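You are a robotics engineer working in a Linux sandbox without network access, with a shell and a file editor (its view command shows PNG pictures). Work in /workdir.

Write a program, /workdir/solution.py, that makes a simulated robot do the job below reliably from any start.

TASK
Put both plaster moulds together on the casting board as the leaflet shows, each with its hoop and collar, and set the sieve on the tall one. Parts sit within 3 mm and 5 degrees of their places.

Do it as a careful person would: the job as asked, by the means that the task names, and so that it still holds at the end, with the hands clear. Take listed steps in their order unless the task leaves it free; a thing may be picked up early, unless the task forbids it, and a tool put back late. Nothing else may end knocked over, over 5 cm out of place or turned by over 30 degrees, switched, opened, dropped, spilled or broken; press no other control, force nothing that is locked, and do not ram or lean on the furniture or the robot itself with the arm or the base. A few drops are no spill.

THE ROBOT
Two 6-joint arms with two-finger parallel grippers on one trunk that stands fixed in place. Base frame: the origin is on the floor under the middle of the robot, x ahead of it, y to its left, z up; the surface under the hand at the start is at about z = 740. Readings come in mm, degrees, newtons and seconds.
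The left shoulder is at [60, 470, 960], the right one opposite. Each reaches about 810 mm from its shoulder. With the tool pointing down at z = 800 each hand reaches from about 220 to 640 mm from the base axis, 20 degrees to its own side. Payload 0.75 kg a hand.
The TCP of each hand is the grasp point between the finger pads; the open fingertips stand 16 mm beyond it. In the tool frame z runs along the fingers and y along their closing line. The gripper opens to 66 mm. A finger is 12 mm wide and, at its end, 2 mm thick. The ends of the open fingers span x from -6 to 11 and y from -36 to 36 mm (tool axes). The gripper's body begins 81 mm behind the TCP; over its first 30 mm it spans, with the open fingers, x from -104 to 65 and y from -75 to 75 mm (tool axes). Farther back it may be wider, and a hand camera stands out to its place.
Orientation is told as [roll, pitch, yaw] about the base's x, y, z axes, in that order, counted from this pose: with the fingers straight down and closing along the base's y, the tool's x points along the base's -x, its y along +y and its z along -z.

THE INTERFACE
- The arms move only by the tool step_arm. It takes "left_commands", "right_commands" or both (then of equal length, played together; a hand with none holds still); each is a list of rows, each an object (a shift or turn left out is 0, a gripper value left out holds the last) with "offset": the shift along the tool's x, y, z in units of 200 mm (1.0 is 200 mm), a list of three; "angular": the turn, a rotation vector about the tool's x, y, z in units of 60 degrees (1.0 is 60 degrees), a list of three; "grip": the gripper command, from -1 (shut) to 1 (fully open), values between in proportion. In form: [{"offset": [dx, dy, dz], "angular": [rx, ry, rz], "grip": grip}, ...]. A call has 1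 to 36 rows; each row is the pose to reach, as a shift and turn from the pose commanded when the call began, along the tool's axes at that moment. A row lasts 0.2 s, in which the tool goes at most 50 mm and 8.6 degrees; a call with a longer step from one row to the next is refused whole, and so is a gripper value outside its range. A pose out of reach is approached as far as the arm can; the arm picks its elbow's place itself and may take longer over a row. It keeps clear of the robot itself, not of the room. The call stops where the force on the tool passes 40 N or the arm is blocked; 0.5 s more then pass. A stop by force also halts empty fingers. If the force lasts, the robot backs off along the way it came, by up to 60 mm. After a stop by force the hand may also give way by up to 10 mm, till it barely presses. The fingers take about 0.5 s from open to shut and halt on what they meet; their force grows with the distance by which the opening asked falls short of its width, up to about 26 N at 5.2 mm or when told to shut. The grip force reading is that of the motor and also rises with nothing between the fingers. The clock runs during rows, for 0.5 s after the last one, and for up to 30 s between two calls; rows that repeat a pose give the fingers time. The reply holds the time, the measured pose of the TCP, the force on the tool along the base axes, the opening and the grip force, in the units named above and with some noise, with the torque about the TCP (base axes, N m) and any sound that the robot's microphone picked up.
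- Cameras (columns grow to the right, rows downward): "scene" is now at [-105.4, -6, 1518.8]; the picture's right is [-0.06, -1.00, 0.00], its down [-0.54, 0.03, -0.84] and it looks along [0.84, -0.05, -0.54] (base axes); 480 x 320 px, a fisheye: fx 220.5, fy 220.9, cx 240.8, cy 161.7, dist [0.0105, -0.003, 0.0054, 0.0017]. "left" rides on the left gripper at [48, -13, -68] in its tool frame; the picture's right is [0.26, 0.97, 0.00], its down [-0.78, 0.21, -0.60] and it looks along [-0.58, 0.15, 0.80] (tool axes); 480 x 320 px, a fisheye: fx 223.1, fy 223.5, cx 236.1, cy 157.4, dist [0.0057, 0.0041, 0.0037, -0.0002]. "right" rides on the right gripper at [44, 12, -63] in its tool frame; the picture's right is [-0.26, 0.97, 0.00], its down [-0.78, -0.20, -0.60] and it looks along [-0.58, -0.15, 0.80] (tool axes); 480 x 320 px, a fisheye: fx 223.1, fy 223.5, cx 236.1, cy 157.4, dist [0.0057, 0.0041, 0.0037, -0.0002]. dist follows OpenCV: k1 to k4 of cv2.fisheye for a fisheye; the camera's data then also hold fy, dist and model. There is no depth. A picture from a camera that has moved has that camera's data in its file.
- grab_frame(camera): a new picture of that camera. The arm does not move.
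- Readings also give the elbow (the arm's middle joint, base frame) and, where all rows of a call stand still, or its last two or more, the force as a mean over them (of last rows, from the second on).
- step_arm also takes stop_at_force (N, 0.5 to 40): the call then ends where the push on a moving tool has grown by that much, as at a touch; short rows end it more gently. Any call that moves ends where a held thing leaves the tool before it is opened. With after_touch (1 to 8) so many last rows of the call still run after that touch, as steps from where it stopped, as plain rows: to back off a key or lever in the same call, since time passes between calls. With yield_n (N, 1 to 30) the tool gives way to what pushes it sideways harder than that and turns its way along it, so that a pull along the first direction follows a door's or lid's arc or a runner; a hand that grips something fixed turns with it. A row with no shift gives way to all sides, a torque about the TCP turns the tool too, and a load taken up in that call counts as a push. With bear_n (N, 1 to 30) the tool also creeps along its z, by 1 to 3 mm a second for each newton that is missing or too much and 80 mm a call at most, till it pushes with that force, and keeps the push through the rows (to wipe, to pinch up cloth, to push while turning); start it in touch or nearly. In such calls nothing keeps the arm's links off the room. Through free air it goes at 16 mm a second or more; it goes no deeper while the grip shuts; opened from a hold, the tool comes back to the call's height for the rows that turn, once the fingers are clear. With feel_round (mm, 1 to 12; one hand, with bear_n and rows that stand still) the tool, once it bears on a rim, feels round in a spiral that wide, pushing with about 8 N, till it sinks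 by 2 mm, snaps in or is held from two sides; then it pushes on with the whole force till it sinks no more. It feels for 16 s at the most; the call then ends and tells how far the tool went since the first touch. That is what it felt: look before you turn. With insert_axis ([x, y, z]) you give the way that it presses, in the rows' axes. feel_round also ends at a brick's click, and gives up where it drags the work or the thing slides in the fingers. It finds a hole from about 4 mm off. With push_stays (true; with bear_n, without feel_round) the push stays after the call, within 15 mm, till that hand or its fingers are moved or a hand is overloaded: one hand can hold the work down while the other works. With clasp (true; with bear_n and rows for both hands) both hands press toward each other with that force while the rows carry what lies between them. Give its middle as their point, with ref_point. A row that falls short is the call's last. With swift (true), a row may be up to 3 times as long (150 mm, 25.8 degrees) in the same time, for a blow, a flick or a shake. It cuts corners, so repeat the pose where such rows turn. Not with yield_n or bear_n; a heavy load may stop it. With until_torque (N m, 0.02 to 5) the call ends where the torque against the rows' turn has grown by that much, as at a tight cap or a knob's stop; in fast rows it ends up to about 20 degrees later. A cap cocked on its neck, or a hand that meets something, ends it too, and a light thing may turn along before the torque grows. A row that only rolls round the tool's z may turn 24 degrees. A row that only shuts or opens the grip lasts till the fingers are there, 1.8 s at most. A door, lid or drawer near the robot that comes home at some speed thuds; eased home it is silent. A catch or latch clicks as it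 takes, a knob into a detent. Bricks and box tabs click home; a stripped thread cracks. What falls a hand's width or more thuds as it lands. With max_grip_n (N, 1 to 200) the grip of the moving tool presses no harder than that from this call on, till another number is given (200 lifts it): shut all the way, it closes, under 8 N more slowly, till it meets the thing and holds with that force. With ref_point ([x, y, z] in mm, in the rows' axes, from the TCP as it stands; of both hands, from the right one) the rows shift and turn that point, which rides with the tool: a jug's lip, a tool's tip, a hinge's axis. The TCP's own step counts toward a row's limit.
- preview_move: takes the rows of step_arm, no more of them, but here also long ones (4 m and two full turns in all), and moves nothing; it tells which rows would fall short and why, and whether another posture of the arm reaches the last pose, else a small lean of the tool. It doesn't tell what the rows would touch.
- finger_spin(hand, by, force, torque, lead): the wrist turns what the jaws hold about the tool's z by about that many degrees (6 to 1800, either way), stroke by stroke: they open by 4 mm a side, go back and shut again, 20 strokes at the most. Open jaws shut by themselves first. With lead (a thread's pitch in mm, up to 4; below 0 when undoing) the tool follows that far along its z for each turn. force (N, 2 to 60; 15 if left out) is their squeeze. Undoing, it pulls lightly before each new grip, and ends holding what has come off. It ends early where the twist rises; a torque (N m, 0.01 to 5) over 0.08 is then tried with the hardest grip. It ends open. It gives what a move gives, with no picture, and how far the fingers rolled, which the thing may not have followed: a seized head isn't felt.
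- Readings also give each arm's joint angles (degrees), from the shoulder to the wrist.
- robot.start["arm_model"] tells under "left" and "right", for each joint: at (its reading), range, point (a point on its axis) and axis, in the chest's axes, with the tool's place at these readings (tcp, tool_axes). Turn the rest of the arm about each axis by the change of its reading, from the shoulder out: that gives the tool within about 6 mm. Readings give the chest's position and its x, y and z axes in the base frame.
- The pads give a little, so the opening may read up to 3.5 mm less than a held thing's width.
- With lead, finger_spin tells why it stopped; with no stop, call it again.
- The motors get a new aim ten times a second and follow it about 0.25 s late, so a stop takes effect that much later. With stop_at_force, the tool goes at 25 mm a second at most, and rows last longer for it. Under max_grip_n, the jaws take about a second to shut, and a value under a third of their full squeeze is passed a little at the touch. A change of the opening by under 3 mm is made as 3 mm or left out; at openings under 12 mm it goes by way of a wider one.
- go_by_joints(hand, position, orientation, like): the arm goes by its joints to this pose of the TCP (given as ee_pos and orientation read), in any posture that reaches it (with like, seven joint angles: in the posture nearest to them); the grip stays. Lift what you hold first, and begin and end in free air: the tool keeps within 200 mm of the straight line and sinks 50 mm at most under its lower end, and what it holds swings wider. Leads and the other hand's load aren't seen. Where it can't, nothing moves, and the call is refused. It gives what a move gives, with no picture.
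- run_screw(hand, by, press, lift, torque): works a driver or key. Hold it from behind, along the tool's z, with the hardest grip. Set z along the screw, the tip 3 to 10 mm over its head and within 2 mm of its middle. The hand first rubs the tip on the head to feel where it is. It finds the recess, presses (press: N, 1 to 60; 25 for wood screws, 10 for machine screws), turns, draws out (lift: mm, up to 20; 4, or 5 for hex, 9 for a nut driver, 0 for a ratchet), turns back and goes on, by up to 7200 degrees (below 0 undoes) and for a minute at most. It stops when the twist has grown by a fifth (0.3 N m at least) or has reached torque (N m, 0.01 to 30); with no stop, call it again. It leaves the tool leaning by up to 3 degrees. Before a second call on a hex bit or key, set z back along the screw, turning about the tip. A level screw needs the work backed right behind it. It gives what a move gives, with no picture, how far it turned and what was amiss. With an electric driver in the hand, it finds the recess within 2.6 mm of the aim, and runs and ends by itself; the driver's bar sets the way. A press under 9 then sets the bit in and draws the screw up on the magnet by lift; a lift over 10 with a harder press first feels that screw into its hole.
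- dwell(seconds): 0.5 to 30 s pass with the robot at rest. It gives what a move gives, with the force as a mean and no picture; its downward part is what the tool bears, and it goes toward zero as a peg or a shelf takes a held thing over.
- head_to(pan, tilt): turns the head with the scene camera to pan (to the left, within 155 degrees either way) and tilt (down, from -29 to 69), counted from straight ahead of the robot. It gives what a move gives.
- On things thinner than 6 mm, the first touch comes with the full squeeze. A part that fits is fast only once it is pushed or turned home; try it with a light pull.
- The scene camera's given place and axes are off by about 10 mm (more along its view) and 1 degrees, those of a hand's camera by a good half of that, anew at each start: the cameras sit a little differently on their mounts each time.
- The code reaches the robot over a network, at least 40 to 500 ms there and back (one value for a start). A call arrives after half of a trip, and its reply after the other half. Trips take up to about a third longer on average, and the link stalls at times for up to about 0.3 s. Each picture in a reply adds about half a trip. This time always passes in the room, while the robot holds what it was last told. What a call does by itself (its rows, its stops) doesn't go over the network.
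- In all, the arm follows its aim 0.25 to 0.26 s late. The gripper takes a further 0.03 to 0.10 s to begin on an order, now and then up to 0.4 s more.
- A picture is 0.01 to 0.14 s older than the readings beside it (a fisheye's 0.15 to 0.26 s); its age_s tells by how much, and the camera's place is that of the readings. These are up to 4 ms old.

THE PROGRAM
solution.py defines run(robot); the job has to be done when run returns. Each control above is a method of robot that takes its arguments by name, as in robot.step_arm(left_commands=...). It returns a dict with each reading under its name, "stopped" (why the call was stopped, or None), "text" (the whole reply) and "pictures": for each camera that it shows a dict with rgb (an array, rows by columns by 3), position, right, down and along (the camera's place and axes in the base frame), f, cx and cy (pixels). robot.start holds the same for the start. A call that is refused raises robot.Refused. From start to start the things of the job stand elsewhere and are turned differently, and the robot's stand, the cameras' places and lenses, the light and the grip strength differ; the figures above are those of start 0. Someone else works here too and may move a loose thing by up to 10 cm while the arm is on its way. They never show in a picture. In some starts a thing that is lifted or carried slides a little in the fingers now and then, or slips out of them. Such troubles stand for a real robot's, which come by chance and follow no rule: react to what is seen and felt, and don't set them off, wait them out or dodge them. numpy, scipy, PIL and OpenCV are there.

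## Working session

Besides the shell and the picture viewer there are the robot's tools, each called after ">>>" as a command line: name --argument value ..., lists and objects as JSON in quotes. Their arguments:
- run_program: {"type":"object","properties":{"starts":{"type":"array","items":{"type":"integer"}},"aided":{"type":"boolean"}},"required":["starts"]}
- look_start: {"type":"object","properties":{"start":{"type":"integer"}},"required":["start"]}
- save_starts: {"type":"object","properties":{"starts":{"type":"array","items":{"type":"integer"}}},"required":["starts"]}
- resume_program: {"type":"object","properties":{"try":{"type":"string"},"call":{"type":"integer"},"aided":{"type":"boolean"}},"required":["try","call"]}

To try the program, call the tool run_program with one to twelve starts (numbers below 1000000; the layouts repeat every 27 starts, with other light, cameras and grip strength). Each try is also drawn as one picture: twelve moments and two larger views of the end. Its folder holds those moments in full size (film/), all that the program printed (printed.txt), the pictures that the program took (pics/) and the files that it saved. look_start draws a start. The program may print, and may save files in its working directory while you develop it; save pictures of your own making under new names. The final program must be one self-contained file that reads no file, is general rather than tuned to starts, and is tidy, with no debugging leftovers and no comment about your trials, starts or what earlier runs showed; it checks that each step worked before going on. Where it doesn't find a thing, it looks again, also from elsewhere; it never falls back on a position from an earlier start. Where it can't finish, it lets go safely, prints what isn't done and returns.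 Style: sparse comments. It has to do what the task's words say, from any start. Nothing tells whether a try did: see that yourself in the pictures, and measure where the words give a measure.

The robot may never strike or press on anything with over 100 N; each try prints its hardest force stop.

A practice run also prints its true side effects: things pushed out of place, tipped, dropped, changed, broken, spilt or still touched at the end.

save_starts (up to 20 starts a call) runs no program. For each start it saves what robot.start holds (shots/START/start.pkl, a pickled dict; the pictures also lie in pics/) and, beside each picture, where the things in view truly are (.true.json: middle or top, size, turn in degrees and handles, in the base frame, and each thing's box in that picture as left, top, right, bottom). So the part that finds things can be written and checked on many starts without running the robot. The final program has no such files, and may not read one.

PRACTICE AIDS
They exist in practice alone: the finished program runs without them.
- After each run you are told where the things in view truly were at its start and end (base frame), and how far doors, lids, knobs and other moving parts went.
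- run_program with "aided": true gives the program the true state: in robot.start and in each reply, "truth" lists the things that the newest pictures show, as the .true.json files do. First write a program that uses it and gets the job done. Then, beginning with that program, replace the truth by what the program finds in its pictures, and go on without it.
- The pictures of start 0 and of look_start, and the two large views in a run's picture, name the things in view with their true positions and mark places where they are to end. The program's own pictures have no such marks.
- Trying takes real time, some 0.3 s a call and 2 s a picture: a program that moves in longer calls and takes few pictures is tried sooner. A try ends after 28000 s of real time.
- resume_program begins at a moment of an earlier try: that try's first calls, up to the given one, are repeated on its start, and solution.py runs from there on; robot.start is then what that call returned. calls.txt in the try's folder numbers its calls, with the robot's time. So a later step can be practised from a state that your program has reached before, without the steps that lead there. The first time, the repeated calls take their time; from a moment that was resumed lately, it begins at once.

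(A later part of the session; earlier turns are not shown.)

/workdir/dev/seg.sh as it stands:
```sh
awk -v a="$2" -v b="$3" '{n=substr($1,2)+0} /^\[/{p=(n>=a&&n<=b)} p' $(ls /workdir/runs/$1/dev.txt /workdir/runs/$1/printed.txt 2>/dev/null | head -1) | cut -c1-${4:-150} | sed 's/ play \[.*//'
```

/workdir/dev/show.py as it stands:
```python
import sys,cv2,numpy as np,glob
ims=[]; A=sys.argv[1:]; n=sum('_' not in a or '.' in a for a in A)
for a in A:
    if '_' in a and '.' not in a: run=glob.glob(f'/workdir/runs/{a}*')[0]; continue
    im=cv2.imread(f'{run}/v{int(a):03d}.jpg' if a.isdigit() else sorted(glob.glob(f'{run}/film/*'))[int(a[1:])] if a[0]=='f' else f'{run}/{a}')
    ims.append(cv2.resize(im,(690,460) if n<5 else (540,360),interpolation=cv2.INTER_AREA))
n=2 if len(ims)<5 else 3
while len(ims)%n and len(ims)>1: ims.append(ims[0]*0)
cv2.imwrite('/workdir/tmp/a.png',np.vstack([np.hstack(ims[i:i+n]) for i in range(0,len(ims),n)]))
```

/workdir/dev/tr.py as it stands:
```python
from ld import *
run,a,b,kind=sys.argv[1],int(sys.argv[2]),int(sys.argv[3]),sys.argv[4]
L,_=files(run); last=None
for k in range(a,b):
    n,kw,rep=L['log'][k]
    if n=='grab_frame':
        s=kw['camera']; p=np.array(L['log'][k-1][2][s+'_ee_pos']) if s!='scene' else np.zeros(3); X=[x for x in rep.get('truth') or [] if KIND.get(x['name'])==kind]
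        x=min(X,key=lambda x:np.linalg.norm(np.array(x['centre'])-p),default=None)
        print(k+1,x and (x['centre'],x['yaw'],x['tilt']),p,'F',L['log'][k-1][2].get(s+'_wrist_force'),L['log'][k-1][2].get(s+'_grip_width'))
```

>>> run_program --starts '[62,63,68,71,135,138,142,145,146,147,150,151]' --aided true

```text
start 62: the program ran to its end; ended at 1225 s after 691 calls; force stops 0; side effects: none; picture: runs/028_start62/film.png
truly, at the start (base frame, mm): vase mould foot middle [664.0, 309.0, 756.0], turned 156.0 degrees; vase mould quarter middle [530.0, 444.0, 790.0], turned 176.0 degrees; vase mould quarter middle [455.0, 503.0, 790.0], turned 9.0 degrees; vase mould quarter middle [432.0, 331.0, 790.0], turned -87.0 degrees; vase mould quarter middle [431.0, 15.0, 790.0], turned -172.0 degrees; red hoop middle [721.0, 482.0, 748.0], turned 159.0 degrees; vase mould collar middle [518.0, 289.0, 755.0], turned -179.0 degrees; yellow slip sieve middle [515.0, -200.0, 757.0], turned -55.0 degrees; egg cup mould foot middle [646.0, -201.0, 756.0], turned -138.0 degrees; egg cup mould half middle [416.0, -131.0, 770.0], turned 4.0 degrees; egg cup mould half middle [515.0, -292.0, 770.0], turned 168.0 degrees; blue hoop middle [512.0, -460.0, 748.0], turned -51.0 degrees; egg cup mould collar middle [675.0, -344.0, 752.0], turned 82.0 degrees
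truly, at the end (base frame, mm): vase mould foot middle [575.0, 120.0, 772.0], turned -180.0 degrees; vase mould quarter middle [545.0, 120.0, 822.0], turned -89.0 degrees; vase mould quarter middle [577.0, 89.0, 822.0], turned 1.0 degrees; vase mould quarter middle [575.0, 149.0, 822.0], turned 180.0 degrees; red hoop middle [575.0, 119.0, 838.0], turned 90.0 degrees; vase mould collar middle [575.0, 120.0, 880.0], turned 120.0 degrees; yellow slip sieve middle [574.0, 120.0, 906.0], turned -26.0 degrees; egg cup mould foot middle [574.0, -30.0, 772.0], turned -90.0 degrees; egg cup mould half middle [593.0, -31.0, 802.0], turned 90.0 degrees; egg cup mould half middle [557.0, -31.0, 802.0], turned -90.0 degrees; blue hoop middle [574.0, -31.0, 810.0], turned 90.0 degrees; egg cup mould collar middle [575.0, -30.0, 837.0], turned 128.0 degrees
Both moulds are together, with the sieve on the tall one.

start 63: the program ran to its end; ended at 1710 s after 886 calls; force stops 0; side effects: none; picture: runs/028_start63/film.png
truly, at the start (base frame, mm): vase mould foot middle [561.0, 273.0, 756.0], turned -7.0 degrees; vase mould quarter middle [432.0, 294.0, 790.0], turned 86.0 degrees; vase mould quarter middle [444.0, 533.0, 790.0], turned 39.0 degrees; vase mould quarter middle [354.0, 91.0, 790.0], turned 157.0 degrees; vase mould quarter middle [322.0, 190.0, 790.0], turned 62.0 degrees; red hoop middle [630.0, 418.0, 748.0], turned -3.0 degrees; vase mould collar middle [353.0, 407.0, 755.0], turned 104.0 degrees; yellow slip sieve middle [351.0, -329.0, 757.0], turned 178.0 degrees; egg cup mould foot middle [542.0, -223.0, 756.0], turned 136.0 degrees; egg cup mould half middle [614.0, 149.0, 770.0], turned 47.0 degrees; egg cup mould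 half middle [303.0, -37.0, 770.0], turned -74.0 degrees; blue hoop middle [698.0, -376.0, 748.0], turned -112.0 degrees; egg cup mould collar middle [339.0, -199.0, 752.0], turned -82.0 degrees; leaflet middle [775.0, -16.0, 873.0], turned -92.0 degrees
truly, at the end (base frame, mm): vase mould foot middle [475.0, 120.0, 772.0], turned 0.0 degrees; vase mould quarter middle [506.0, 120.0, 822.0], turned 90.0 degrees; vase mould quarter middle [476.0, 90.0, 822.0], turned 0.0 degrees; vase mould quarter middle [445.0, 120.0, 822.0], turned -90.0 degrees; vase mould quarter middle [475.0, 150.0, 822.0], turned 179.0 degrees; red hoop middle [476.0, 120.0, 838.0], turned 89.0 degrees; vase mould collar middle [475.0, 121.0, 880.0], turned 14.0 degrees; yellow slip sieve middle [476.0, 121.0, 906.0], turned 118.0 degrees; egg cup mould foot middle [475.0, -30.0, 772.0], turned 90.0 degrees; egg cup mould half middle [457.0, -31.0, 802.0], turned -89.0 degrees; blue hoop middle [476.0, -30.0, 810.0], turned -90.0 degrees; egg cup mould collar middle [476.0, -30.0, 837.0], turned -157.0 degrees
Both moulds are together, with the sieve on the tall one.

start 68: the program ran to its end; ended at 2225 s after 1091 calls; force stops 0; side effects: slip sieve on the floor; picture: runs/028_start68/film.png
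truly, at the start (base frame, mm): vase mould foot middle [640.0, 331.0, 756.0], turned 8.0 degrees; vase mould quarter middle [474.0, 519.0, 790.0], turned -175.0 degrees; vase mould quarter middle [463.0, 446.0, 790.0], turned -39.0 degrees; vase mould quarter middle [419.0, 29.0, 790.0], turned 90.0 degrees; vase mould quarter middle [459.0, 176.0, 790.0], turned -154.0 degrees; red hoop middle [690.0, 535.0, 748.0], turned 5.0 degrees; vase mould collar middle [428.0, 307.0, 755.0], turned -51.0 degrees; yellow slip sieve middle [413.0, -321.0, 757.0], turned 56.0 degrees; egg cup mould foot middle [654.0, -184.0, 756.0], turned -95.0 degrees; egg cup mould half middle [413.0, -83.0, 770.0], turned 42.0 degrees; egg cup mould half middle [554.0, -340.0, 770.0], turned -72.0 degrees; blue hoop middle [678.0, -415.0, 748.0], turned -167.0 degrees; egg cup mould collar middle [520.0, -196.0, 752.0], turned 15.0 degrees
truly, at the end (base frame, mm): vase mould foot middle [575.0, 120.0, 772.0], turned 0.0 degrees; vase mould quarter middle [574.0, 150.0, 822.0], turned 180.0 degrees; vase mould quarter middle [575.0, 89.0, 822.0], turned 0.0 degrees; vase mould quarter middle [604.0, 119.0, 822.0], turned 90.0 degrees; vase mould quarter middle [545.0, 120.0, 822.0], turned -89.0 degrees; red hoop middle [574.0, 120.0, 838.0], turned -89.0 degrees; vase mould collar middle [574.0, 120.0, 880.0], turned 2.0 degrees; yellow slip sieve middle [467.0, -48.0, 17.0], turned -99.0 degrees; egg cup mould foot middle [574.0, -31.0, 772.0], turned -90.0 degrees; egg cup mould half middle [555.0, -31.0, 802.0], turned -89.0 degrees; blue hoop middle [573.0, -31.0, 810.0], turned 90.0 degrees; egg cup mould collar middle [572.0, -31.0, 837.0], turned 61.0 degrees
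Not done: sieve

start 71: the program ran to its end; ended at 1933 s after 936 calls; force stops 0; side effects: none; picture: runs/028_start71/film.png
truly, at the start (base frame, mm): vase mould foot middle [671.0, 205.0, 756.0], turned -91.0 degrees; vase mould quarter middle [505.0, 328.0, 790.0], turned 138.0 degrees; vase mould quarter middle [394.0, 302.0, 790.0], turned 113.0 degrees; vase mould quarter middle [408.0, -36.0, 790.0], turned 10.0 degrees; vase mould quarter middle [376.0, 108.0, 790.0], turned 132.0 degrees; red hoop middle [737.0, 408.0, 748.0], turned -60.0 degrees; vase mould collar middle [539.0, 178.0, 755.0], turned 3.0 degrees; yellow slip sieve middle [540.0, -517.0, 757.0], turned -35.0 degrees; egg cup mould foot middle [678.0, -294.0, 756.0], turned -9.0 degrees; egg cup mould half middle [454.0, -367.0, 770.0], turned -152.0 degrees; egg cup mould half middle [541.0, -419.0, 770.0], turned 83.0 degrees; blue hoop middle [715.0, -433.0, 748.0], turned 1.0 degrees; egg cup mould collar middle [453.0, -266.0, 752.0], turned -112.0 degrees
truly, at the end (base frame, mm): vase mould foot middle [575.0, 20.0, 772.0], turned -90.0 degrees; vase mould quarter middle [575.0, 49.0, 822.0], turned -180.0 degrees; vase mould quarter middle [545.0, 19.0, 822.0], turned -90.0 degrees; vase mould quarter middle [576.0, -11.0, 822.0], turned 1.0 degrees; vase mould quarter middle [605.0, 19.0, 822.0], turned 91.0 degrees; red hoop middle [575.0, 18.0, 838.0], turned -90.0 degrees; vase mould collar middle [573.0, 19.0, 880.0], turned -42.0 degrees; yellow slip sieve middle [573.0, 19.0, 906.0], turned -35.0 degrees; egg cup mould foot middle [575.0, -130.0, 772.0], turned 89.0 degrees; egg cup mould half middle [557.0, -128.0, 802.0], turned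 -93.0 degrees; egg cup mould half middle [594.0, -130.0, 802.0], turned 86.0 degrees; blue hoop middle [576.0, -129.0, 810.0], turned -91.0 degrees; egg cup mould collar middle [574.0, -129.0, 837.0], turned -36.0 degrees
Both moulds are together, with the sieve on the tall one.

start 135: the program ran to its end; ended at 1290 s after 716 calls; force stops 0; side effects: none; picture: runs/028_start135/film.png
truly, at the start (base frame, mm): vase mould foot middle [570.0, 298.0, 756.0], turned -4.0 degrees; vase mould quarter middle [343.0, 410.0, 790.0], turned -90.0 degrees; vase mould quarter middle [470.0, 459.0, 790.0], turned 97.0 degrees; vase mould quarter middle [303.0, 12.0, 790.0], turned 49.0 degrees; vase mould quarter middle [305.0, 118.0, 790.0], turned -6.0 degrees; red hoop middle [682.0, 478.0, 748.0], turned 105.0 degrees; vase mould collar middle [336.0, 284.0, 755.0], turned -159.0 degrees; yellow slip sieve middle [360.0, -224.0, 757.0], turned -6.0 degrees; egg cup mould foot middle [413.0, -381.0, 756.0], turned -75.0 degrees; egg cup mould half middle [372.0, -113.0, 770.0], turned 104.0 degrees; egg cup mould half middle [490.0, -181.0, 770.0], turned 59.0 degrees; blue hoop middle [604.0, -359.0, 748.0], turned -6.0 degrees; egg cup mould collar middle [622.0, -201.0, 752.0], turned -51.0 degrees
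truly, at the end (base frame, mm): vase mould foot middle [475.0, 120.0, 772.0], turned 0.0 degrees; vase mould quarter middle [445.0, 120.0, 822.0], turned -89.0 degrees; vase mould quarter middle [475.0, 150.0, 822.0], turned 180.0 degrees; vase mould quarter middle [506.0, 120.0, 822.0], turned 91.0 degrees; vase mould quarter middle [475.0, 90.0, 822.0], turned 2.0 degrees; red hoop middle [475.0, 120.0, 838.0], turned 90.0 degrees; vase mould collar middle [474.0, 121.0, 880.0], turned -158.0 degrees; yellow slip sieve middle [474.0, 121.0, 906.0], turned -111.0 degrees; egg cup mould foot middle [474.0, -31.0, 772.0], turned -90.0 degrees; egg cup mould half middle [456.0, -32.0, 802.0], turned -89.0 degrees; egg cup mould half middle [492.0, -31.0, 802.0], turned 91.0 degrees; blue hoop middle [475.0, -32.0, 810.0], turned 90.0 degrees; egg cup mould collar middle [474.0, -33.0, 837.0], turned -36.0 degrees
Both moulds are together, with the sieve on the tall one.

start 138: the program ran to its end; ended at 1155 s after 633 calls; force stops 0; side effects: none; picture: runs/028_start138/film.png
truly, at the start (base frame, mm): vase mould foot middle [566.0, 210.0, 756.0], turned -97.0 degrees; vase mould quarter middle [305.0, 254.0, 790.0], turned 161.0 degrees; vase mould quarter middle [360.0, 359.0, 790.0], turned -105.0 degrees; vase mould quarter middle [300.0, -28.0, 790.0], turned -26.0 degrees; vase mould quarter middle [381.0, 96.0, 790.0], turned -92.0 degrees; red hoop middle [656.0, 412.0, 748.0], turned 43.0 degrees; vase mould collar middle [426.0, 242.0, 755.0], turned 170.0 degrees; yellow slip sieve middle [384.0, -322.0, 757.0], turned -141.0 degrees; egg cup mould foot middle [522.0, -288.0, 756.0], turned -147.0 degrees; egg cup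 mould half middle [305.0, -251.0, 770.0], turned -90.0 degrees; egg cup mould half middle [300.0, -440.0, 770.0], turned 148.0 degrees; blue hoop middle [526.0, -478.0, 748.0], turned 3.0 degrees; egg cup mould collar middle [649.0, -457.0, 752.0], turned -172.0 degrees
truly, at the end (base frame, mm): vase mould foot middle [474.0, 20.0, 772.0], turned -90.0 degrees; vase mould quarter middle [473.0, 51.0, 822.0], turned -180.0 degrees; vase mould quarter middle [504.0, 20.0, 822.0], turned 90.0 degrees; vase mould quarter middle [474.0, -9.0, 822.0], turned 0.0 degrees; vase mould quarter middle [444.0, 20.0, 822.0], turned -90.0 degrees; red hoop middle [474.0, 20.0, 838.0], turned -90.0 degrees; vase mould collar middle [474.0, 20.0, 880.0], turned 95.0 degrees; yellow slip sieve middle [474.0, 20.0, 906.0], turned 158.0 degrees; egg cup mould foot middle [475.0, -130.0, 772.0], turned -90.0 degrees; egg cup mould half middle [458.0, -130.0, 802.0], turned -90.0 degrees; egg cup mould half middle [495.0, -130.0, 802.0], turned 90.0 degrees; blue hoop middle [476.0, -130.0, 810.0], turned -90.0 degrees; egg cup mould collar middle [476.0, -130.0, 837.0], turned -123.0 degrees
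Both moulds are together, with the sieve on the tall one.

start 142: the program ran to its end; ended at 2221 s after 1099 calls; force stops 0; side effects: none; picture: runs/028_start142/film.png
truly, at the start (base frame, mm): vase mould foot middle [548.0, 275.0, 756.0], turned -105.0 degrees; vase mould quarter middle [287.0, 212.0, 790.0], turned 66.0 degrees; vase mould quarter middle [311.0, 326.0, 790.0], turned -105.0 degrees; vase mould quarter middle [390.0, 481.0, 790.0], turned 29.0 degrees; vase mould quarter middle [589.0, 45.0, 790.0], turned 64.0 degrees; red hoop middle [574.0, 493.0, 748.0], turned 84.0 degrees; vase mould collar middle [393.0, 197.0, 755.0], turned -5.0 degrees; yellow slip sieve middle [301.0, -323.0, 757.0], turned -123.0 degrees; egg cup mould foot middle [516.0, -261.0, 756.0], turned -125.0 degrees; egg cup mould half middle [351.0, -21.0, 770.0], turned 105.0 degrees; egg cup mould half middle [316.0, -115.0, 770.0], turned 10.0 degrees; blue hoop middle [498.0, -527.0, 748.0], turned -41.0 degrees; egg cup mould collar middle [320.0, -200.0, 752.0], turned -19.0 degrees
truly, at the end (base frame, mm): vase mould foot middle [474.0, 71.0, 772.0], turned -90.0 degrees; vase mould quarter middle [578.0, 66.0, 774.0], turned 79.0 degrees; vase mould quarter middle [445.0, 71.0, 822.0], turned -90.0 degrees; vase mould quarter middle [504.0, 71.0, 822.0], turned 90.0 degrees; vase mould quarter middle [475.0, 41.0, 822.0], turned 0.0 degrees; red hoop middle [574.0, 493.0, 748.0], turned 84.0 degrees; vase mould collar middle [313.0, 77.0, 755.0], turned 109.0 degrees; yellow slip sieve middle [301.0, -323.0, 757.0], turned -123.0 degrees; egg cup mould foot middle [476.0, -79.0, 772.0], turned -90.0 degrees; egg cup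 mould half middle [494.0, -78.0, 802.0], turned 90.0 degrees; egg cup mould half middle [458.0, -80.0, 802.0], turned -89.0 degrees; blue hoop middle [498.0, -527.0, 748.0], turned -41.0 degrees; egg cup mould collar middle [320.0, -200.0, 752.0], turned -19.0 degrees
Not done: vase quarter, blue hoop, red hoop, egg cup collar, vase collar, sieve

start 145: the program ran to its end; ended at 1487 s after 709 calls; force stops 0; side effects: none; picture: runs/028_start145/film.png
truly, at the start (base frame, mm): vase mould foot middle [582.0, 241.0, 756.0], turned 2.0 degrees; vase mould quarter middle [424.0, 393.0, 790.0], turned -41.0 degrees; vase mould quarter middle [400.0, 232.0, 790.0], turned -87.0 degrees; vase mould quarter middle [370.0, 80.0, 790.0], turned -126.0 degrees; vase mould quarter middle [319.0, -111.0, 790.0], turned 67.0 degrees; red hoop middle [491.0, 531.0, 748.0], turned -6.0 degrees; vase mould collar middle [305.0, 486.0, 755.0], turned -93.0 degrees; yellow slip sieve middle [491.0, -388.0, 757.0], turned -3.0 degrees; egg cup mould foot middle [341.0, -253.0, 756.0], turned 62.0 degrees; egg cup mould half middle [491.0, -273.0, 770.0], turned -137.0 degrees; egg cup mould half middle [295.0, -407.0, 770.0], turned -36.0 degrees; blue hoop middle [508.0, -496.0, 748.0], turned 15.0 degrees; egg cup mould collar middle [602.0, -101.0, 752.0], turned -116.0 degrees
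truly, at the end (base frame, mm): vase mould foot middle [475.0, 71.0, 772.0], turned 0.0 degrees; vase mould quarter middle [474.0, 100.0, 822.0], turned -180.0 degrees; vase mould quarter middle [445.0, 70.0, 822.0], turned -89.0 degrees; vase mould quarter middle [475.0, 40.0, 822.0], turned 0.0 degrees; vase mould quarter middle [505.0, 70.0, 822.0], turned 90.0 degrees; red hoop middle [475.0, 70.0, 838.0], turned 90.0 degrees; vase mould collar middle [473.0, 71.0, 880.0], turned 136.0 degrees; yellow slip sieve middle [474.0, 70.0, 906.0], turned 99.0 degrees; egg cup mould foot middle [475.0, -80.0, 772.0], turned -90.0 degrees; egg cup mould half middle [493.0, -80.0, 802.0], turned 91.0 degrees; egg cup mould half middle [457.0, -81.0, 802.0], turned -89.0 degrees; blue hoop middle [475.0, -81.0, 810.0], turned 89.0 degrees; egg cup mould collar middle [475.0, -81.0, 837.0], turned -98.0 degrees
Both moulds are together, with the sieve on the tall one.

start 146: the program ran to its end; ended at 1353 s after 749 calls; force stops 0; side effects: none; picture: runs/028_start146/film.png
truly, at the start (base frame, mm): vase mould foot middle [598.0, 266.0, 756.0], turned -39.0 degrees; vase mould quarter middle [453.0, 447.0, 790.0], turned -109.0 degrees; vase mould quarter middle [362.0, 444.0, 790.0], turned 136.0 degrees; vase mould quarter middle [426.0, 123.0, 790.0], turned -106.0 degrees; vase mould quarter middle [320.0, 164.0, 790.0], turned 105.0 degrees; red hoop middle [717.0, 493.0, 748.0], turned -122.0 degrees; vase mould collar middle [419.0, 259.0, 755.0], turned 73.0 degrees; yellow slip sieve middle [459.0, -424.0, 757.0], turned 180.0 degrees; egg cup mould foot middle [533.0, -262.0, 756.0], turned -45.0 degrees; egg cup mould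 half middle [371.0, 11.0, 770.0], turned -12.0 degrees; egg cup mould half middle [647.0, -127.0, 770.0], turned 39.0 degrees; blue hoop middle [703.0, -420.0, 748.0], turned 35.0 degrees; egg cup mould collar middle [345.0, -328.0, 752.0], turned -114.0 degrees
truly, at the end (base frame, mm): vase mould foot middle [524.0, 71.0, 772.0], turned -90.0 degrees; vase mould quarter middle [524.0, 40.0, 822.0], turned 0.0 degrees; vase mould quarter middle [495.0, 70.0, 822.0], turned -90.0 degrees; vase mould quarter middle [524.0, 100.0, 822.0], turned -180.0 degrees; red hoop middle [524.0, 69.0, 838.0], turned 90.0 degrees; vase mould collar middle [524.0, 70.0, 880.0], turned 134.0 degrees; yellow slip sieve middle [525.0, 70.0, 906.0], turned 180.0 degrees; egg cup mould foot middle [525.0, -80.0, 772.0], turned -90.0 degrees; egg cup mould half middle [543.0, -81.0, 802.0], turned 90.0 degrees; egg cup mould half middle [507.0, -81.0, 802.0], turned -90.0 degrees; blue hoop middle [525.0, -82.0, 810.0], turned 90.0 degrees; egg cup mould collar middle [525.0, -82.0, 837.0], turned -174.0 degrees
Both moulds are together, with the sieve on the tall one.

start 147: the program ran to its end; ended at 1466 s after 803 calls; force stops 0; side effects: none; picture: runs/028_start147/film.png
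truly, at the start (base frame, mm): vase mould foot middle [542.0, 344.0, 756.0], turned -74.0 degrees; vase mould quarter middle [364.0, 392.0, 790.0], turned -78.0 degrees; vase mould quarter middle [393.0, 550.0, 790.0], turned -65.0 degrees; vase mould quarter middle [332.0, 272.0, 790.0], turned -84.0 degrees; vase mould quarter middle [285.0, 511.0, 790.0], turned 110.0 degrees; red hoop middle [657.0, 587.0, 748.0], turned -128.0 degrees; vase mould collar middle [341.0, 163.0, 755.0], turned 75.0 degrees; yellow slip sieve middle [494.0, -363.0, 757.0], turned -15.0 degrees; egg cup mould foot middle [444.0, -178.0, 756.0], turned -88.0 degrees; egg cup mould half middle [314.0, -17.0, 770.0], turned -4.0 degrees; egg cup mould half middle [325.0, -100.0, 770.0], turned 20.0 degrees; blue hoop middle [571.0, -232.0, 748.0], turned -177.0 degrees; egg cup mould collar middle [605.0, 162.0, 752.0], turned -3.0 degrees; leaflet middle [760.0, 69.0, 873.0], turned -93.0 degrees
truly, at the end (base frame, mm): vase mould foot middle [474.0, 170.0, 772.0], turned -90.0 degrees; vase mould quarter middle [444.0, 170.0, 822.0], turned -89.0 degrees; vase mould quarter middle [474.0, 140.0, 822.0], turned 0.0 degrees; vase mould quarter middle [504.0, 169.0, 822.0], turned 90.0 degrees; vase mould quarter middle [474.0, 199.0, 822.0], turned 180.0 degrees; red hoop middle [474.0, 170.0, 838.0], turned 90.0 degrees; vase mould collar middle [474.0, 170.0, 880.0], turned 92.0 degrees; yellow slip sieve middle [474.0, 169.0, 906.0], turned 169.0 degrees; egg cup mould foot middle [475.0, 21.0, 772.0], turned -90.0 degrees; egg cup mould half middle [494.0, 21.0, 802.0], turned 90.0 degrees; egg cup mould half middle [458.0, 22.0, 802.0], turned -90.0 degrees; blue hoop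 middle [475.0, 22.0, 810.0], turned -90.0 degrees; egg cup mould collar middle [476.0, 23.0, 837.0], turned 147.0 degrees
Both moulds are together, with the sieve on the tall one.

start 150: the program ran to its end; ended at 1742 s after 818 calls; force stops 0; side effects: none; picture: runs/028_start150/film.png
truly, at the start (base frame, mm): vase mould foot middle [625.0, 248.0, 756.0], turned -84.0 degrees; vase mould quarter middle [388.0, 471.0, 790.0], turned -173.0 degrees; vase mould quarter middle [428.0, 348.0, 790.0], turned 112.0 degrees; vase mould quarter middle [374.0, 252.0, 790.0], turned -80.0 degrees; vase mould quarter middle [313.0, 281.0, 790.0], turned -84.0 degrees; red hoop middle [615.0, 453.0, 748.0], turned -128.0 degrees; vase mould collar middle [466.0, 246.0, 755.0], turned -84.0 degrees; yellow slip sieve middle [483.0, -417.0, 757.0], turned -15.0 degrees; egg cup mould foot middle [656.0, -207.0, 756.0], turned -157.0 degrees; egg cup mould half middle [373.0, 46.0, 770.0], turned 129.0 degrees; egg cup mould half middle [487.0, -248.0, 770.0], turned 9.0 degrees; blue hoop middle [647.0, -359.0, 748.0], turned 159.0 degrees; egg cup mould collar middle [378.0, -100.0, 752.0], turned 3.0 degrees
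truly, at the end (base frame, mm): vase mould foot middle [525.0, 70.0, 772.0], turned -90.0 degrees; vase mould quarter middle [524.0, 100.0, 822.0], turned 179.0 degrees; vase mould quarter middle [524.0, 41.0, 822.0], turned 0.0 degrees; vase mould quarter middle [494.0, 71.0, 822.0], turned -90.0 degrees; red hoop middle [524.0, 70.0, 838.0], turned 90.0 degrees; vase mould collar middle [523.0, 70.0, 880.0], turned -144.0 degrees; yellow slip sieve middle [524.0, 70.0, 906.0], turned -135.0 degrees; egg cup mould foot middle [525.0, -80.0, 772.0], turned -91.0 degrees; egg cup mould half middle [507.0, -80.0, 802.0], turned -91.0 degrees; egg cup mould half middle [543.0, -81.0, 802.0], turned 90.0 degrees; blue hoop middle [526.0, -81.0, 810.0], turned -89.0 degrees; egg cup mould collar middle [526.0, -82.0, 837.0], turned 33.0 degrees
Both moulds are together, with the sieve on the tall one.

start 151: the program ran to its end; ended at 1380 s after 677 calls; force stops 0; side effects: none; picture: runs/028_start151/film.png
truly, at the start (base frame, mm): vase mould foot middle [606.0, 356.0, 756.0], turned 163.0 degrees; vase mould quarter middle [315.0, 424.0, 790.0], turned -60.0 degrees; vase mould quarter middle [299.0, 195.0, 790.0], turned 70.0 degrees; vase mould quarter middle [300.0, 328.0, 790.0], turned 114.0 degrees; vase mould quarter middle [337.0, 70.0, 790.0], turned -146.0 degrees; red hoop middle [601.0, 534.0, 748.0], turned -68.0 degrees; vase mould collar middle [409.0, 254.0, 755.0], turned 132.0 degrees; yellow slip sieve middle [344.0, -354.0, 757.0], turned 16.0 degrees; egg cup mould foot middle [575.0, -191.0, 756.0], turned 121.0 degrees; egg cup mould half middle [325.0, -102.0, 770.0], turned -129.0 degrees; egg cup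 mould half middle [442.0, -300.0, 770.0], turned 6.0 degrees; blue hoop middle [592.0, -369.0, 748.0], turned 44.0 degrees; egg cup mould collar middle [397.0, -226.0, 752.0], turned 170.0 degrees
truly, at the end (base frame, mm): vase mould foot middle [475.0, 120.0, 772.0], turned 90.0 degrees; vase mould quarter middle [445.0, 120.0, 822.0], turned -88.0 degrees; vase mould quarter middle [505.0, 119.0, 822.0], turned 90.0 degrees; vase mould quarter middle [474.0, 150.0, 822.0], turned 179.0 degrees; vase mould quarter middle [475.0, 90.0, 822.0], turned 0.0 degrees; red hoop middle [475.0, 120.0, 838.0], turned -90.0 degrees; vase mould collar middle [474.0, 121.0, 880.0], turned 116.0 degrees; yellow slip sieve middle [473.0, 122.0, 906.0], turned -149.0 degrees; egg cup mould foot middle [474.0, -30.0, 772.0], turned 90.0 degrees; egg cup mould half middle [456.0, -30.0, 802.0], turned -90.0 degrees; blue hoop middle [475.0, -31.0, 810.0], turned 90.0 degrees; egg cup mould collar middle [475.0, -31.0, 837.0], turned 110.0 degrees
Both moulds are together, with the sieve on the tall one.
```

```bash
cd /workdir/dev; export OMP_NUM_THREADS=1 OPENBLAS_NUM_THREADS=1; python3 summ.py 028 2>&1 | cut -c1-900; grep -h SNUG ../runs/028*/dev.txt | cut -c1-80 | head -40
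```

```text
== 028_start135
 |61:vfL10 |100:efR20 |140:haR15 |180:haR15 |223:quL15 |265:quL10 |305:quL5 |346:quL5 |387:bhR15 |433:rhL20_ |474:rhL5 |521:ecR25 |564:vcL0 |608:siR5_ |655:siL10 Ibh0.21,ec0.52 Irh0.23,si0.48 <<Both moulds are together, with the sieve on the tall one.>> END 1290s real 1110
== 028_start138
 |61:vfL20 |101:efR5 |147:haR10 |186:haR0 |225:quL25 |275:quR25 |315:quL20 |360:quL15 |398:bhR0 |439:rhL15 |482:ecR10 |521:vcL20 |567:siR30 Ibh0.11,ec0.13 Irh0.21,si0.24 <<Both moulds are together, with the sieve on the tall one.>> END 1155s real 988
== 028_start142
 |61:quL30c_ |105:vfL10 |145:efR10 |190:haR10 x |242:haR10 |282:quL15 |325:quL10 x x x x x <<the quarter does not go in>>_ E[-8.9, -15.2, 2.2, -0.4, 0.5, 2.5] tilt0 Iqu1.18 <<not sitting right: vase quarter>> SEARCH[(quarter,(([571.,72.,774.]),124))] |551:quL15 |595:quL15 |634:quL5 |677:vcL0_ |717:vcL5_ <<found no way to bring the vase quarter>> SEARCH[(quarter,(([580.,70.,772.]),120))] <<found no way to bring the vase quarter>> SEARCH[(quarter,(([580.,70.,771.]),120))] <<found no way to bring the vase quarter>> SEARCH[(quarter,(([580.,70.,771.]),120))] <<found no way to bring the vase quarter>> SEARCH[(quarter,(([579.,70.,772.]),120))] <<found no way to bring the vase quarter>> SEARCH[(quarter,(([580.,70.,771.]),120))] <<found no way to bring the vase quarter>> SEARCH[(quarter,(([579.,70.,772.]),120))] <<found no way to bring the vase quarter>> <<Not done: vase quarter, blue hoop, red h
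== 028_start145
 |61:vfL15 |98:efR15 |141:haR10 |181:haR15 |223:quL25 |269:quL15 |310:quL5 |353:quL10 |393:bhR5 step_arm stopped in row 9 (right hand): the held thing left the tool; the comman <<the right arm was stopped (stopped in row 9 (right hand): the held thing left the tool; th>> SEARCH[(bhoop,(([532.,-449.,748.]),0))] |468:bhR15 |519:rhL5 |562:ecR30 |601:vcL15? Ivc0.81 |650:siR40 Ibh0.19,ec0.31 Irh0.14,si0.22 <<Both moulds are together, with the sieve on the tall one.>> END 1487s real 1166
== 028_start146
 |61:vfL20 |107:efR15 |153:haR20 |195:haR30_ |245:haR15 |287:quL25 |331:quL25 |380:quL20 |425:quL15 |468:bhR15 |512:rhL30 |558:ecR20 |602:vcL20 |650:siR5_ |687:siL25 Ibh0.25,ec0.25 Irh0.29,si0.42 <<Both moulds are together, with the sieve on the tall one.>> END 1353s real 1135
== 028_start147
 |61:ecL20_ |102:vfL5 |139:efR25 LOSTefoot <<the efoot is not where it was>> SEARCH[(efoot,(([364.,-227.,756.]),0))] |208:efR30 x |263:haL15 |307:haR20 |355:quL5 |402:quL5 |446:quL0 |486:quL0 |525:bhR20 |570:rhL10 |615:ecL20 |657:vcL0 |697:siR5_ |740:siL5 Ibh0.24,ec0.5 Irh0.2,si0.35 <<Both moulds are together, with the sieve on the tall one.>> END 1466s real 1163
== 028_start150
 |61:vfL20 |106:efR25 x |156:haR20 LOSThalf <<the half is not where it was>> SEARCH[(half,(([406.,96.,770.]),0))] |225:haR15 |266:haL0_ |308:haR15 x |366:quL30 |407:quL25 |454:quL15 |492:quL15 |534:bhR15 |582:rhL15 |628:ecR20 |669:vcL20 |712:siR5_ |751:siL25 Ibh0.26,ec0.46 Irh0.2,si0.27 <<Both moulds are together, with the sieve on the tall one.>> END 1742s real 1278
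== 028_start151
 |61:vfL10 |101:efR20 |143:haR15 |183:haR10? Iha0.0 |231:quL10 |271:quL10 |310:quL0 |353:quL0 |395:bhR10 |438:rhL5 |487:ecR20 |531:vcL0 |569:siR10_ |612:siL10 Ibh0.6,ec0.49 Irh0.71,si0.37 <<Both moulds are together, with the sieve on the tall one.>> END 1380s real 1132
== 028_start62
 |61:vfL20 |113:efR35 |155:haR35 |197:haR30 |238:quL30 |285:quL20 |330:quL15 |373:quL20 |416:bhR40 |465:rhL20? Irh0.24 |514:ecR35 |555:vcL20 |599:siR10_ |638:siL25 Ibh0.37,ec0.26 Irh0.12,si0.38 <<Both moulds are together, with the sieve on the tall one.>> END 1225s real 1027
== 028_start63
 |61:vfL5 LOSTvfoot <<the vfoot is not where it was>> SEARCH[(vfoot,(([650.,280.,756.]),0))] |130:vfL25 |174:efR15 |215:haR20 |254:haL25_ |296:haR15 |343:quL10 |383:quL10 |423:quL5 |468:quL5 |511:bhR25_ E[-4.4, -3.5, -0.5, -0.5, -0.1, -0.2] tilt0 |551:bhR0 |594:rhL20_ |637:rhL5 |679:ecR20 x |738:vcL10 |777:siR10_ |818:siL10 Ibh0.22,ec0.29 Irh0.15,si0.41 <<Both moulds are together, with the sieve on the tall one.>> END 1710s real 1318
== 028_start68
 |61:vfL20 |102:efR35 |140:haR35 |178:haR35 |220:quL30 |265:quL25 |311:quL20 |356:quL15 |394:bhR20_ E[0.2, 5.0, 0.1, -0.0, -0.0, 2.9] tilt0 |434:bhR40 |480:rhL15_ |524:rhL20 |566:ecR35 |608:vcL25 |654:siR10 LOSTsieve_ E[-0.4, -5.9, -3.8, -0.1, -0.1, 0.2] tilt0 SEARCH[(sieve,False)] <<found no way to bring the sieve>> SEARCH[(sieve,False)] <<found no way to bring the sieve>> SEARCH[(sieve,False)] <<found no way to bring the sieve>> SEARCH[(sieve,False)] <<found no way to bring the sieve>> SEARCH[(sieve,False)] <<found no way to bring the sieve>> SEARCH[(sieve,False)] <<found no way to bring the sieve>> SEARCH[(sieve,False)] <<found no way to bring the sieve>> <<Not done: sieve>> END 2225s real 1573
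== 028_start71
 |61:vfL35 |102:efR25_ |142:efR20 |184:haR20 |224:haR15 x |281:quL0_ |321:quL45 x |382:quL40 |419:quL5_ E[-1.6, 1.8, 3.9, -0.6, 0.3, -0.8] tilt0 |459:quL40 <<no clear way for the left hand>>_ |502:quL50 |547:quL0_ E[-0.0, 3.1, 1.0, -0.2, -0.5, 0.0] tilt0 |586:quL35 |626:bhR35_ |668:bhR15 |711:rhL30_ E[-0.1, -4.9, 0.7, -0.0, -0.1, -0.0] tilt0 |751:rhL35 |791:ecR20 |835:vcL40 |878:siR45 Ibh0.29,ec0.59 Irh0.23,si0.28 <<Both moulds are together, with the sieve on the tall one.>> END 1932s real 1450
[173 356s]   SNUG [ 0.2 -0.2 -0.6] [-0.1 -0.4 -0.5]
[216 430s]   SNUG [-0.7  0.5 -0.2] [-1.3  0.8  0. ]
[258 502s]   SNUG [-0.   0.5 -0.1] [-0.9  0.9 -0.1]
[298 565s]   SNUG [ 1.4 -0.9 -0.1] [ 1.1 -1.1 -0.1]
[339 630s]   SNUG [ 0.5 -0.5 -0.3] [-1.7  0.2  0.1]
[380 699s]   SNUG [-0.7 -0.3  0.3] [-0.7 -0.3  0.3]
[180 361s]   SNUG [-1.6 -1.2 -0.4] [-2.4 -1.9 -0.1]
[218 419s]   SNUG [ 1.   0.4 -0.2] [-1.8 -0.4  0.2]
[268 501s]   SNUG [ 0.6  0.7 -0.3] [ 0.   1.4 -0.2]
[308 570s]   SNUG [ 0.4 -0.5 -0.4] [-0.7  0.2 -0.3]
[353 645s]   SNUG [ 0.2 -1.  -0.2] [-1.1 -0.8  0.2]
[391 707s]   SNUG [-0.5  0.7 -0.3] [-0.7  0.8 -0.4]
[235 434s]   SNUG [ 0.3  0.4 -0.7] [-0.9  0.4  0. ]
[275 500s]   SNUG [ 1.   1.1 -0.3] [ 0.4  1.5 -0.1]
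[318 572s]   SNUG [0.2 0.2 0.2] [-0.   0.6  0.4]
[588 1026s]   SNUG [0.6 0.6 0.8] [0.4 1.  0.9]
[627 1091s]   SNUG [ 0.2 -0.3  0. ] [-0.4 -0.4  0.1]
[670 1156s]   SNUG [ 1.8 -0.8  0.9] [0.3 1.  1.1]
[174 400s]   SNUG [-0.7 -0.4  0. ] [-1.4 -0.6  0.1]
[216 480s]   SNUG [0.7 0.1 0.1] [ 0.2 -0.4  0.4]
[263 567s]   SNUG [1.1 0.1 0.3] [ 0.4 -0.   0.6]
[303 642s]   SNUG [ 0.4 -1.1 -0.4] [-0.  -1.2 -0.3]
[346 717s]   SNUG [ 1.  -0.4 -0.3] [ 1.  -0.2 -0.2]
[386 792s]   SNUG [ 1.2  0.9 -0. ] [ 0.4  1.  -0. ]
[188 374s]   SNUG [ 1.2 -0.8 -0.9] [ 1.  -0.8 -0.6]
[280 519s]   SNUG [-0.4  0.4 -0.5] [-2.6  0.2 -0.3]
[324 595s]   SNUG [-0.1  1.3  1.3] [-1.6  3.4  1. ]
[373 682s]   SNUG [ 0.2 -0.6 -0.2] [-1.1 -0.9 -0.3]
[418 750s]   SNUG [ 1.1  0.3 -0.1] [-0.4 -0.1  0.1]
[461 819s]   SNUG [ 0.8  1.1 -0.3] [-0.2  0.6  0.9]
[300 598s]   SNUG [ 0.1  0.5 -0.1] [-1.   0.9 -0.4]
[348 678s]   SNUG [0.8 0.6 1. ] [-1.3 -0.3  2.3]
[395 755s]   SNUG [ 0.2 -0.8 -0.2] [ 0.1 -0.9 -0. ]
[439 829s]   SNUG [0.  0.1 0.1] [-0.6 -0.9  0.1]
[479 891s]   SNUG [ 0.1 -0.4  0.4] [-0.5  0.2  0.5]
[518 957s]   SNUG [ 0.9  0.6 -0.2] [-0.2  0.1  0.3]
[259 616s]   SNUG [0.4 0.  0.2] [ 0.3 -0.   0.2]
[359 806s]   SNUG [ 0.5 -1.3  0.4] [-1.  -0.2  0.8]
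[400 886s]   SNUG [0.9 0.2 0.5] [0.5 0.4 0.4]
[447 971s]   SNUG [-0.  -0.5  0.1] [-0.3 -1.1  0.2]
```

```bash
cd /workdir/dev; bash seg.sh 028_start68 654 740 170; echo; bash seg.sh 028_start142 325 500 150 | grep -v "moved quarter \[ *-\?0\.[0-9]* *-\?0\.[0-9]* *-\?0\.[0-9]* *-\?0\.[0-9]* *-\?0\.[0-9]* *-\?0\.[0-9]* *\]"
```

```text
[654 1188s] look114 bo:0.94 vf:0.81 ef:0.89 rh:0.68 vc:0.58
[654 1188s]   PUT vcollar ok error [1.2 1.2 0.8 1.4 0.6 0.3] est [577.6 131.5 881.3] truth ([574.0, 120.0, 880.0], 2.0, 0)
[654 1188s] PICK sieve right at [ 421.7 -313.4  757.3] lean 10 w 58.5 cost 3.4 to [340.  -4. 740.] real 1030
[659 1202s] look115 si:0.80
[664 1210s] look116 si:0.81
[664 1210s]   settle [ 0.2 -0.1 -1.  -0.2 -0.1  0.2] -> [ 0.2 -0.1 -1.  -0.2 -0.1  0.2] 0
[665 1213s]   settle [ 0.5 -0.2 -0.6  0.2 -0.4  0.3] -> [ 0.5 -0.2 -0.6  0.2 -0.4  0.3] 0
[669 1219s] look117 si*:0.75
[669 1219s]      moved sieve [-0.2 -0.4  0.4  0.2 -0.2  0. ]
[669 1219s]   width 55.4 inhand-nominal [-0.  -0.4 -1.4 -0.3 -0.4 -0.2]
[672 1227s] look118 si*:0.71
[672 1227s]      moved sieve [-0.  -0.1  0.1 -0.2  0.1  0. ]
[674 1230s] look119 si*:0.72
[674 1230s]      moved sieve [-0.  -0.   0.  -0.1  0.   0. ]
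[676 1232s]   settle [ 0.1  0.7  0.  -0.2  0.   0.2] -> [ 0.1  0.7  0.  -0.2  0.   0.2] 0
[678 1234s] look120 si*:0.70
[678 1234s]      moved sieve [-0.  0.  0. -0.  0. -0.]
[678 1234s]   settle [ 0.4  0.6  1.  -0.2 -0.   0.2] -> [ 0.4  0.6  1.  -0.2 -0.   0.2] 0
[683 1239s] look121 si*:0.71
[683 1239s]      moved sieve [ 0.   0.  -0.   0.  -0.1 -0. ]
[683 1239s]   SEAT True [ 1.6  1.2  0.4  0.1 -0.3 -0.1] J [ 55.4  58.2  63.1   8.3  56.  128. ] aim [0. 0.]
[691 1251s] look122 bo:0.80 ef:0.94 bh:0.80
[691 1251s] LOST sieve
[691 1251s]   PUT sieve table error [-0.4 -5.9 -3.8 -0.1 -0.1  0.2] est [334.1  -3.6 753.1] truth ([467.0, -48.0, 17.0], -99.0, 0)

[325 583s] look51 bo:0.92 vf:0.63 ef:0.87 ha:0.81 ha:0.72 qu:0.67
[325 583s]   PUT quarter ok error [-0.  0.  0.  0.  0.  0.] est [503.8  74.3 824.9] truth ([504.0, 71.0, 822.0], 90.0, 0)
[325 583s] PICK quarter left at [312.7 105.3 793.1] lean 10 w 27.5 cost 2.1 to [473.1  73.9 772. ] real 586
[329 590s] look52 bo:0.82 vf:0.72 ef:0.83 ha:0.70 ha:0.72 qu:0.59 qu:0.94 vc:0.71
[334 599s] look53 bo:0.81 vf:0.73 ef:0.85 ha:0.82 qu:0.77 vc:0.75
[334 599s]   settle [-0.4  0.3 -1.1  0.4  0.2 -0.1] -> [-0.4  0.3 -1.1  0.4  0.2 -0.1] 0
[336 602s]   settle [-0.9  1.6 -2.9  0.3  0.1  0.3] -> [-0.9 -0.  -0.8  0.3 -0.   0.1] 1
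[340 609s] look54 qu*:0.77 bo:0.80 vf:0.68 ef:0.87 ha:0.86 vc:0.73
[340 609s]      moved quarter [ 0.6  1.4  0.   0.2  0.9 -0.8]
[340 609s]   width 27.0 inhand-nominal [ 0.3  0.8 -0.7  0.8 -0.1  1.2]
[343 618s] look55 qu*:0.68 bo:0.89 vf:0.75 ef:0.84 ha:0.77 ha:0.78 qu:0.66 ec:0.72 vc:0.60
[347 624s] look56 qu*:0.70 bo:0.87 vf:0.75 ef:0.83 ha:0.79 ha:0.77 qu:0.78
[351 628s]   settle [ 2.6  1.5  2.9 -0.  -0.3  0.1] -> [ 0.1  0.3  3.4 -0.1  0.1  0.1] 2
[353 630s] look57 qu*:0.72 bo:0.87 vf:0.81 ef:0.85 ha:0.78 ha:0.80 qu:0.79
[353 630s]      moved quarter [ 1.9 -1.1 -0.4 -1.5 -2.5 -0.2]
[359 635s]   settle [ 2.2  4.5  3.5  2.5 -1.3  0.3] -> [ 0.3  1.  -3.4  0.3  0.6  0.1] 6
[364 640s] look58 qu*:0.53 bo:0.86 vf:0.63 ef:0.83 ha:0.79 ha:0.79 qu:0.21
[364 640s]      moved quarter [-0.3 -0.5  2.1 -1.6  1.5 -0.1]
[364 640s]   SEAT False [ -4.   11.2 -14.6   1.1   1.3   0.8] J [-51.4  57.   43.6  11.3  65.9 139.9] aim [-0.5  0.4]
[367 644s] look59 qu*:0.52 bo:0.71 vf:0.64 ef:0.83 ha:0.78 ha:0.76 qu:0.19
[375 652s]   settle [ 2.   4.  -1.5  0.4  0.   0.3] -> [ 1.7  2.5 -1.7  0.6  0.4  0.3] 6
[377 654s] look60 qu*:0.52 bo:0.79 vf:0.74 ef:0.85 ha:0.82 ha:0.82 qu:0.27
[380 657s]   settle [ 2.6  1.9 -1.9  0.3 -0.   0.4] -> [ 0.4  0.  -1.9  0.2  0.7 -0.1] 3
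[385 663s] look61 qu*:0.42 bo:0.67 vf:0.69 ef:0.83 ha:0.79 ha:0.79 qu:0.33
[385 663s]   SEAT False [-10.    9.4 -14.1   2.6   3.4   0.1] J [-51.2  54.2  49.7  12.7  59.5 137.4] aim [-0.8  1.1]
[388 667s] look62 qu*:0.51 bo:0.70 vf:0.65 ef:0.81 ha:0.79 ha:0.79 qu:0.10
[388 667s]      moved quarter [-2.8 -2.   5.5 -4.1  4.4 -1.5]
[396 674s]   settle [-2.7  1.3 -6.   0.2  0.6  0.1] -> [ 0.1  1.1 -3.9  0.2  0.2  0.1] 6
[398 676s] look63 qu*:0.60 bo:0.81 vf:0.78 ef:0.83 ha:0.79 ha:0.81 qu:0.18
[398 676s]      moved quarter [-2.4 -3.8 -3.  -4.6  3.8 -0.1]
[404 682s]   settle [ 8.  -5.1 -1.5 -3.6 -4.4  0.2] -> [ 0.3 -0.8 -2.3 -0.6 -0.6 -0.1] 6
[409 687s] look64 qu*:0.50 bo:0.81 vf:0.68 ef:0.81 ha:0.78 ha:0.75 qu:0.19
[409 687s]      moved quarter [ 0.7  1.7 -2.7 -0.1  1.1 -3.8]
[409 687s]   SEAT False [-15.7   8.3 -10.8   0.5   2.6   4.5] J [-51.3  49.2  62.5  17.8  41.8 130.7] aim [-1.3  1.6]
[412 691s] look65 qu*:0.54 bo:0.79 vf:0.69 ef:0.82 ha:0.79 ha:0.79 qu:0.16
[416 696s]   settle [-3.1 -2.9 -0.9 -0.5  0.3  0.4] -> [-0.5 -0.8 -1.  -0.  -0.1  0.2] 2
[418 697s] look66 qu*:0.44 bo:0.90 vf:0.75 ef:0.83 ha:0.73 ha:0.75 qu:0.22
[424 703s]   settle [-0.  -1.  -1.3 -0.1  0.1  0.2] -> [ 1.6  0.2 -1.4  0.2  0.  -0.2] 6
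[429 708s] look67 qu*:0.47 bo:0.92 vf:0.68 ef:0.78 ha:0.77 ha:0.77 qu:0.21
[429 708s]   SEAT False [ -5.6  10.8 -11.    2.1   2.9   1.7] J [-52.5  47.8  65.5  19.7  39.9 124.5] aim [-1.9  1.9]
[432 712s] look68 qu*:0.51 bo:0.90 vf:0.69 ef:0.79 ha:0.77 ha:0.79 qu:0.17
[440 720s]   settle [-1.4 -0.9 -0.7  0.3  0.1 -0.3] -> [ 0.3 -0.1  2.3 -0.6  0.2  0.3] 6
[442 722s] look69 qu*:0.64 bo:0.95 vf:0.81 ef:0.84 ha:0.75 ha:0.77 qu:0.26
[442 722s]      moved quarter [-7.6 -2.5  5.9 -2.2  8.9  2.8]
[448 728s]   settle [  4.2 -14.8  -4.4  -9.3  -1.8  -2.6] -> [ 0.9  0.8 -2.1  0.   0.2  0.3] 6
[453 733s] look70 qu*:0.52 bo:0.92 vf:0.76 ef:0.80 ha:0.77 ha:0.74 qu:0.24
[453 733s]      moved quarter [ 2.8 -0.5  4.1  1.8 -7.2 -5.8]
[453 733s]   SEAT False [-10.4  17.6 -19.5   9.5   5.2   6.7] J [-50.1  45.   73.9  15.5  24.7 127.5] aim [-2.2  2.5]
the quarter does not go in
[457 739s] look71 qu*:0.49 bo:0.90 vf:0.77 ef:0.87 ha:0.77 ha:0.76 qu:0.20
[457 739s]      moved quarter [-1.7 -0.7  5.4  0.7 -0.4  3.6]
[462 757s] look72 qu*:0.54 bo:0.71 vf:0.59 vc:0.87
[462 757s]      moved quarter [ 0.1  1.5 -1.5  0.1  0.3  2.8]
[465 762s] look73 qu*:0.56 bo:0.68 vf:0.53 vc:0.85
[467 764s]   settle [-0.3 -0.6  2.1 -0.3 -0.1 -0.2] -> [-0.3 -0.6  2.1 -0.3 -0.1 -0.2] 0
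[469 765s] look74 qu*:0.56 bo:0.67 vf:0.59 vc:0.86
[472 769s]   settle [-1.2  0.5  2.5 -0.2  0.2 -0.4] -> [ 0.1 -0.5  2.6 -0.3 -0.   0. ] 3
[477 774s] look75 qu*:0.67 bo:0.67 vf:0.59 vc:0.84
[477 774s]      moved quarter [-0.2 -0.2 -3.3 -3.5  2.4  4.8]
[477 774s]   SEAT True [-11.9   1.   -2.2  -0.6   4.3  -6.3] J [-43.7  44.   82.9 -26.5  60.7 -79.7] aim [-0. -0.]
[485 786s] look76 bo:0.80 vf:0.61 ef:0.95 qu:0.63 qu:0.21 vc:0.71
[485 786s]      moved quarter [-0.4 -4.7  3.3  2.6 -1.9 -5. ]
[485 786s]   PUT quarter table error [ -8.9 -15.2   2.2  -0.4   0.5   2.5] est [327.3 116.7 795.1] truth ([329.0, 115.0, 790.0], -118.0, 0)
[489 795s] look77 bo:0.94 vf:0.82 ef:0.90 ha:0.74 ha:0.78 qu:0.22 vc:0.71
[493 804s] look78 bo:0.70 vf:0.53 ef:0.88 ha:0.74 ha:0.68 qu:0.17
[493 804s] INSPECT [('quarter', 1.18)]
not sitting right: vase quarter
```

```bash
cd /workdir/dev; python3 show.py 028_start142 55 56 57 58; cp ../tmp/a.png ../tmp/b.png; python3 show.py 028_start68 118 121 122 f10; python3 tr.py 028_start142 315 370 quarter | cut -c1-220
```

```text
316 ([504.0, 71.0, 822.0], 90.0, 0) [501.3  68.2 868.5] F [-3.2, 3.3, 3.1] 26.5
325 ([504.0, 71.0, 822.0], 90.0, 0) [490.9  97.9 979.2] F [-2.0, 2.2, -4.8] 65.5
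329 ([314.0, 104.0, 790.0], 118.0, 0) [319.8  67.  944.8] F [5.9, -8.3, -0.5] 65.5
334 ([314.0, 104.0, 790.0], 118.0, 0) [316.3  80.  860.5] F [5.7, -10.5, -1.7] 43.5
340 ([312.0, 107.0, 806.0], 117.0, 1) [314.4  87.6 849.7] F [-1.0, -0.1, -6.0] 27.0
343 ([442.0, 21.0, 851.0], 0.0, 1) [428.8  12.  897.8] F [-8.0, 11.0, -2.4] 27.0
347 ([473.0, 36.0, 841.0], 0.0, 1) [460.3  28.3 887.2] F [-9.6, 10.2, -1.0] 27.0
353 ([473.0, 42.0, 833.0], 0.0, 0) [459.5  33.8 879.4] F [7.0, -9.5, -3.1] 27.0
364 ([475.0, 38.0, 837.0], 0.0, 8) [461.   24.4 880.9] F [4.3, -11.4, 15.2] 26.0
367 ([477.0, 40.0, 841.0], 0.0, 8) [462.4  26.  886.1] F [-2.1, -0.8, -4.7] 26.0
```

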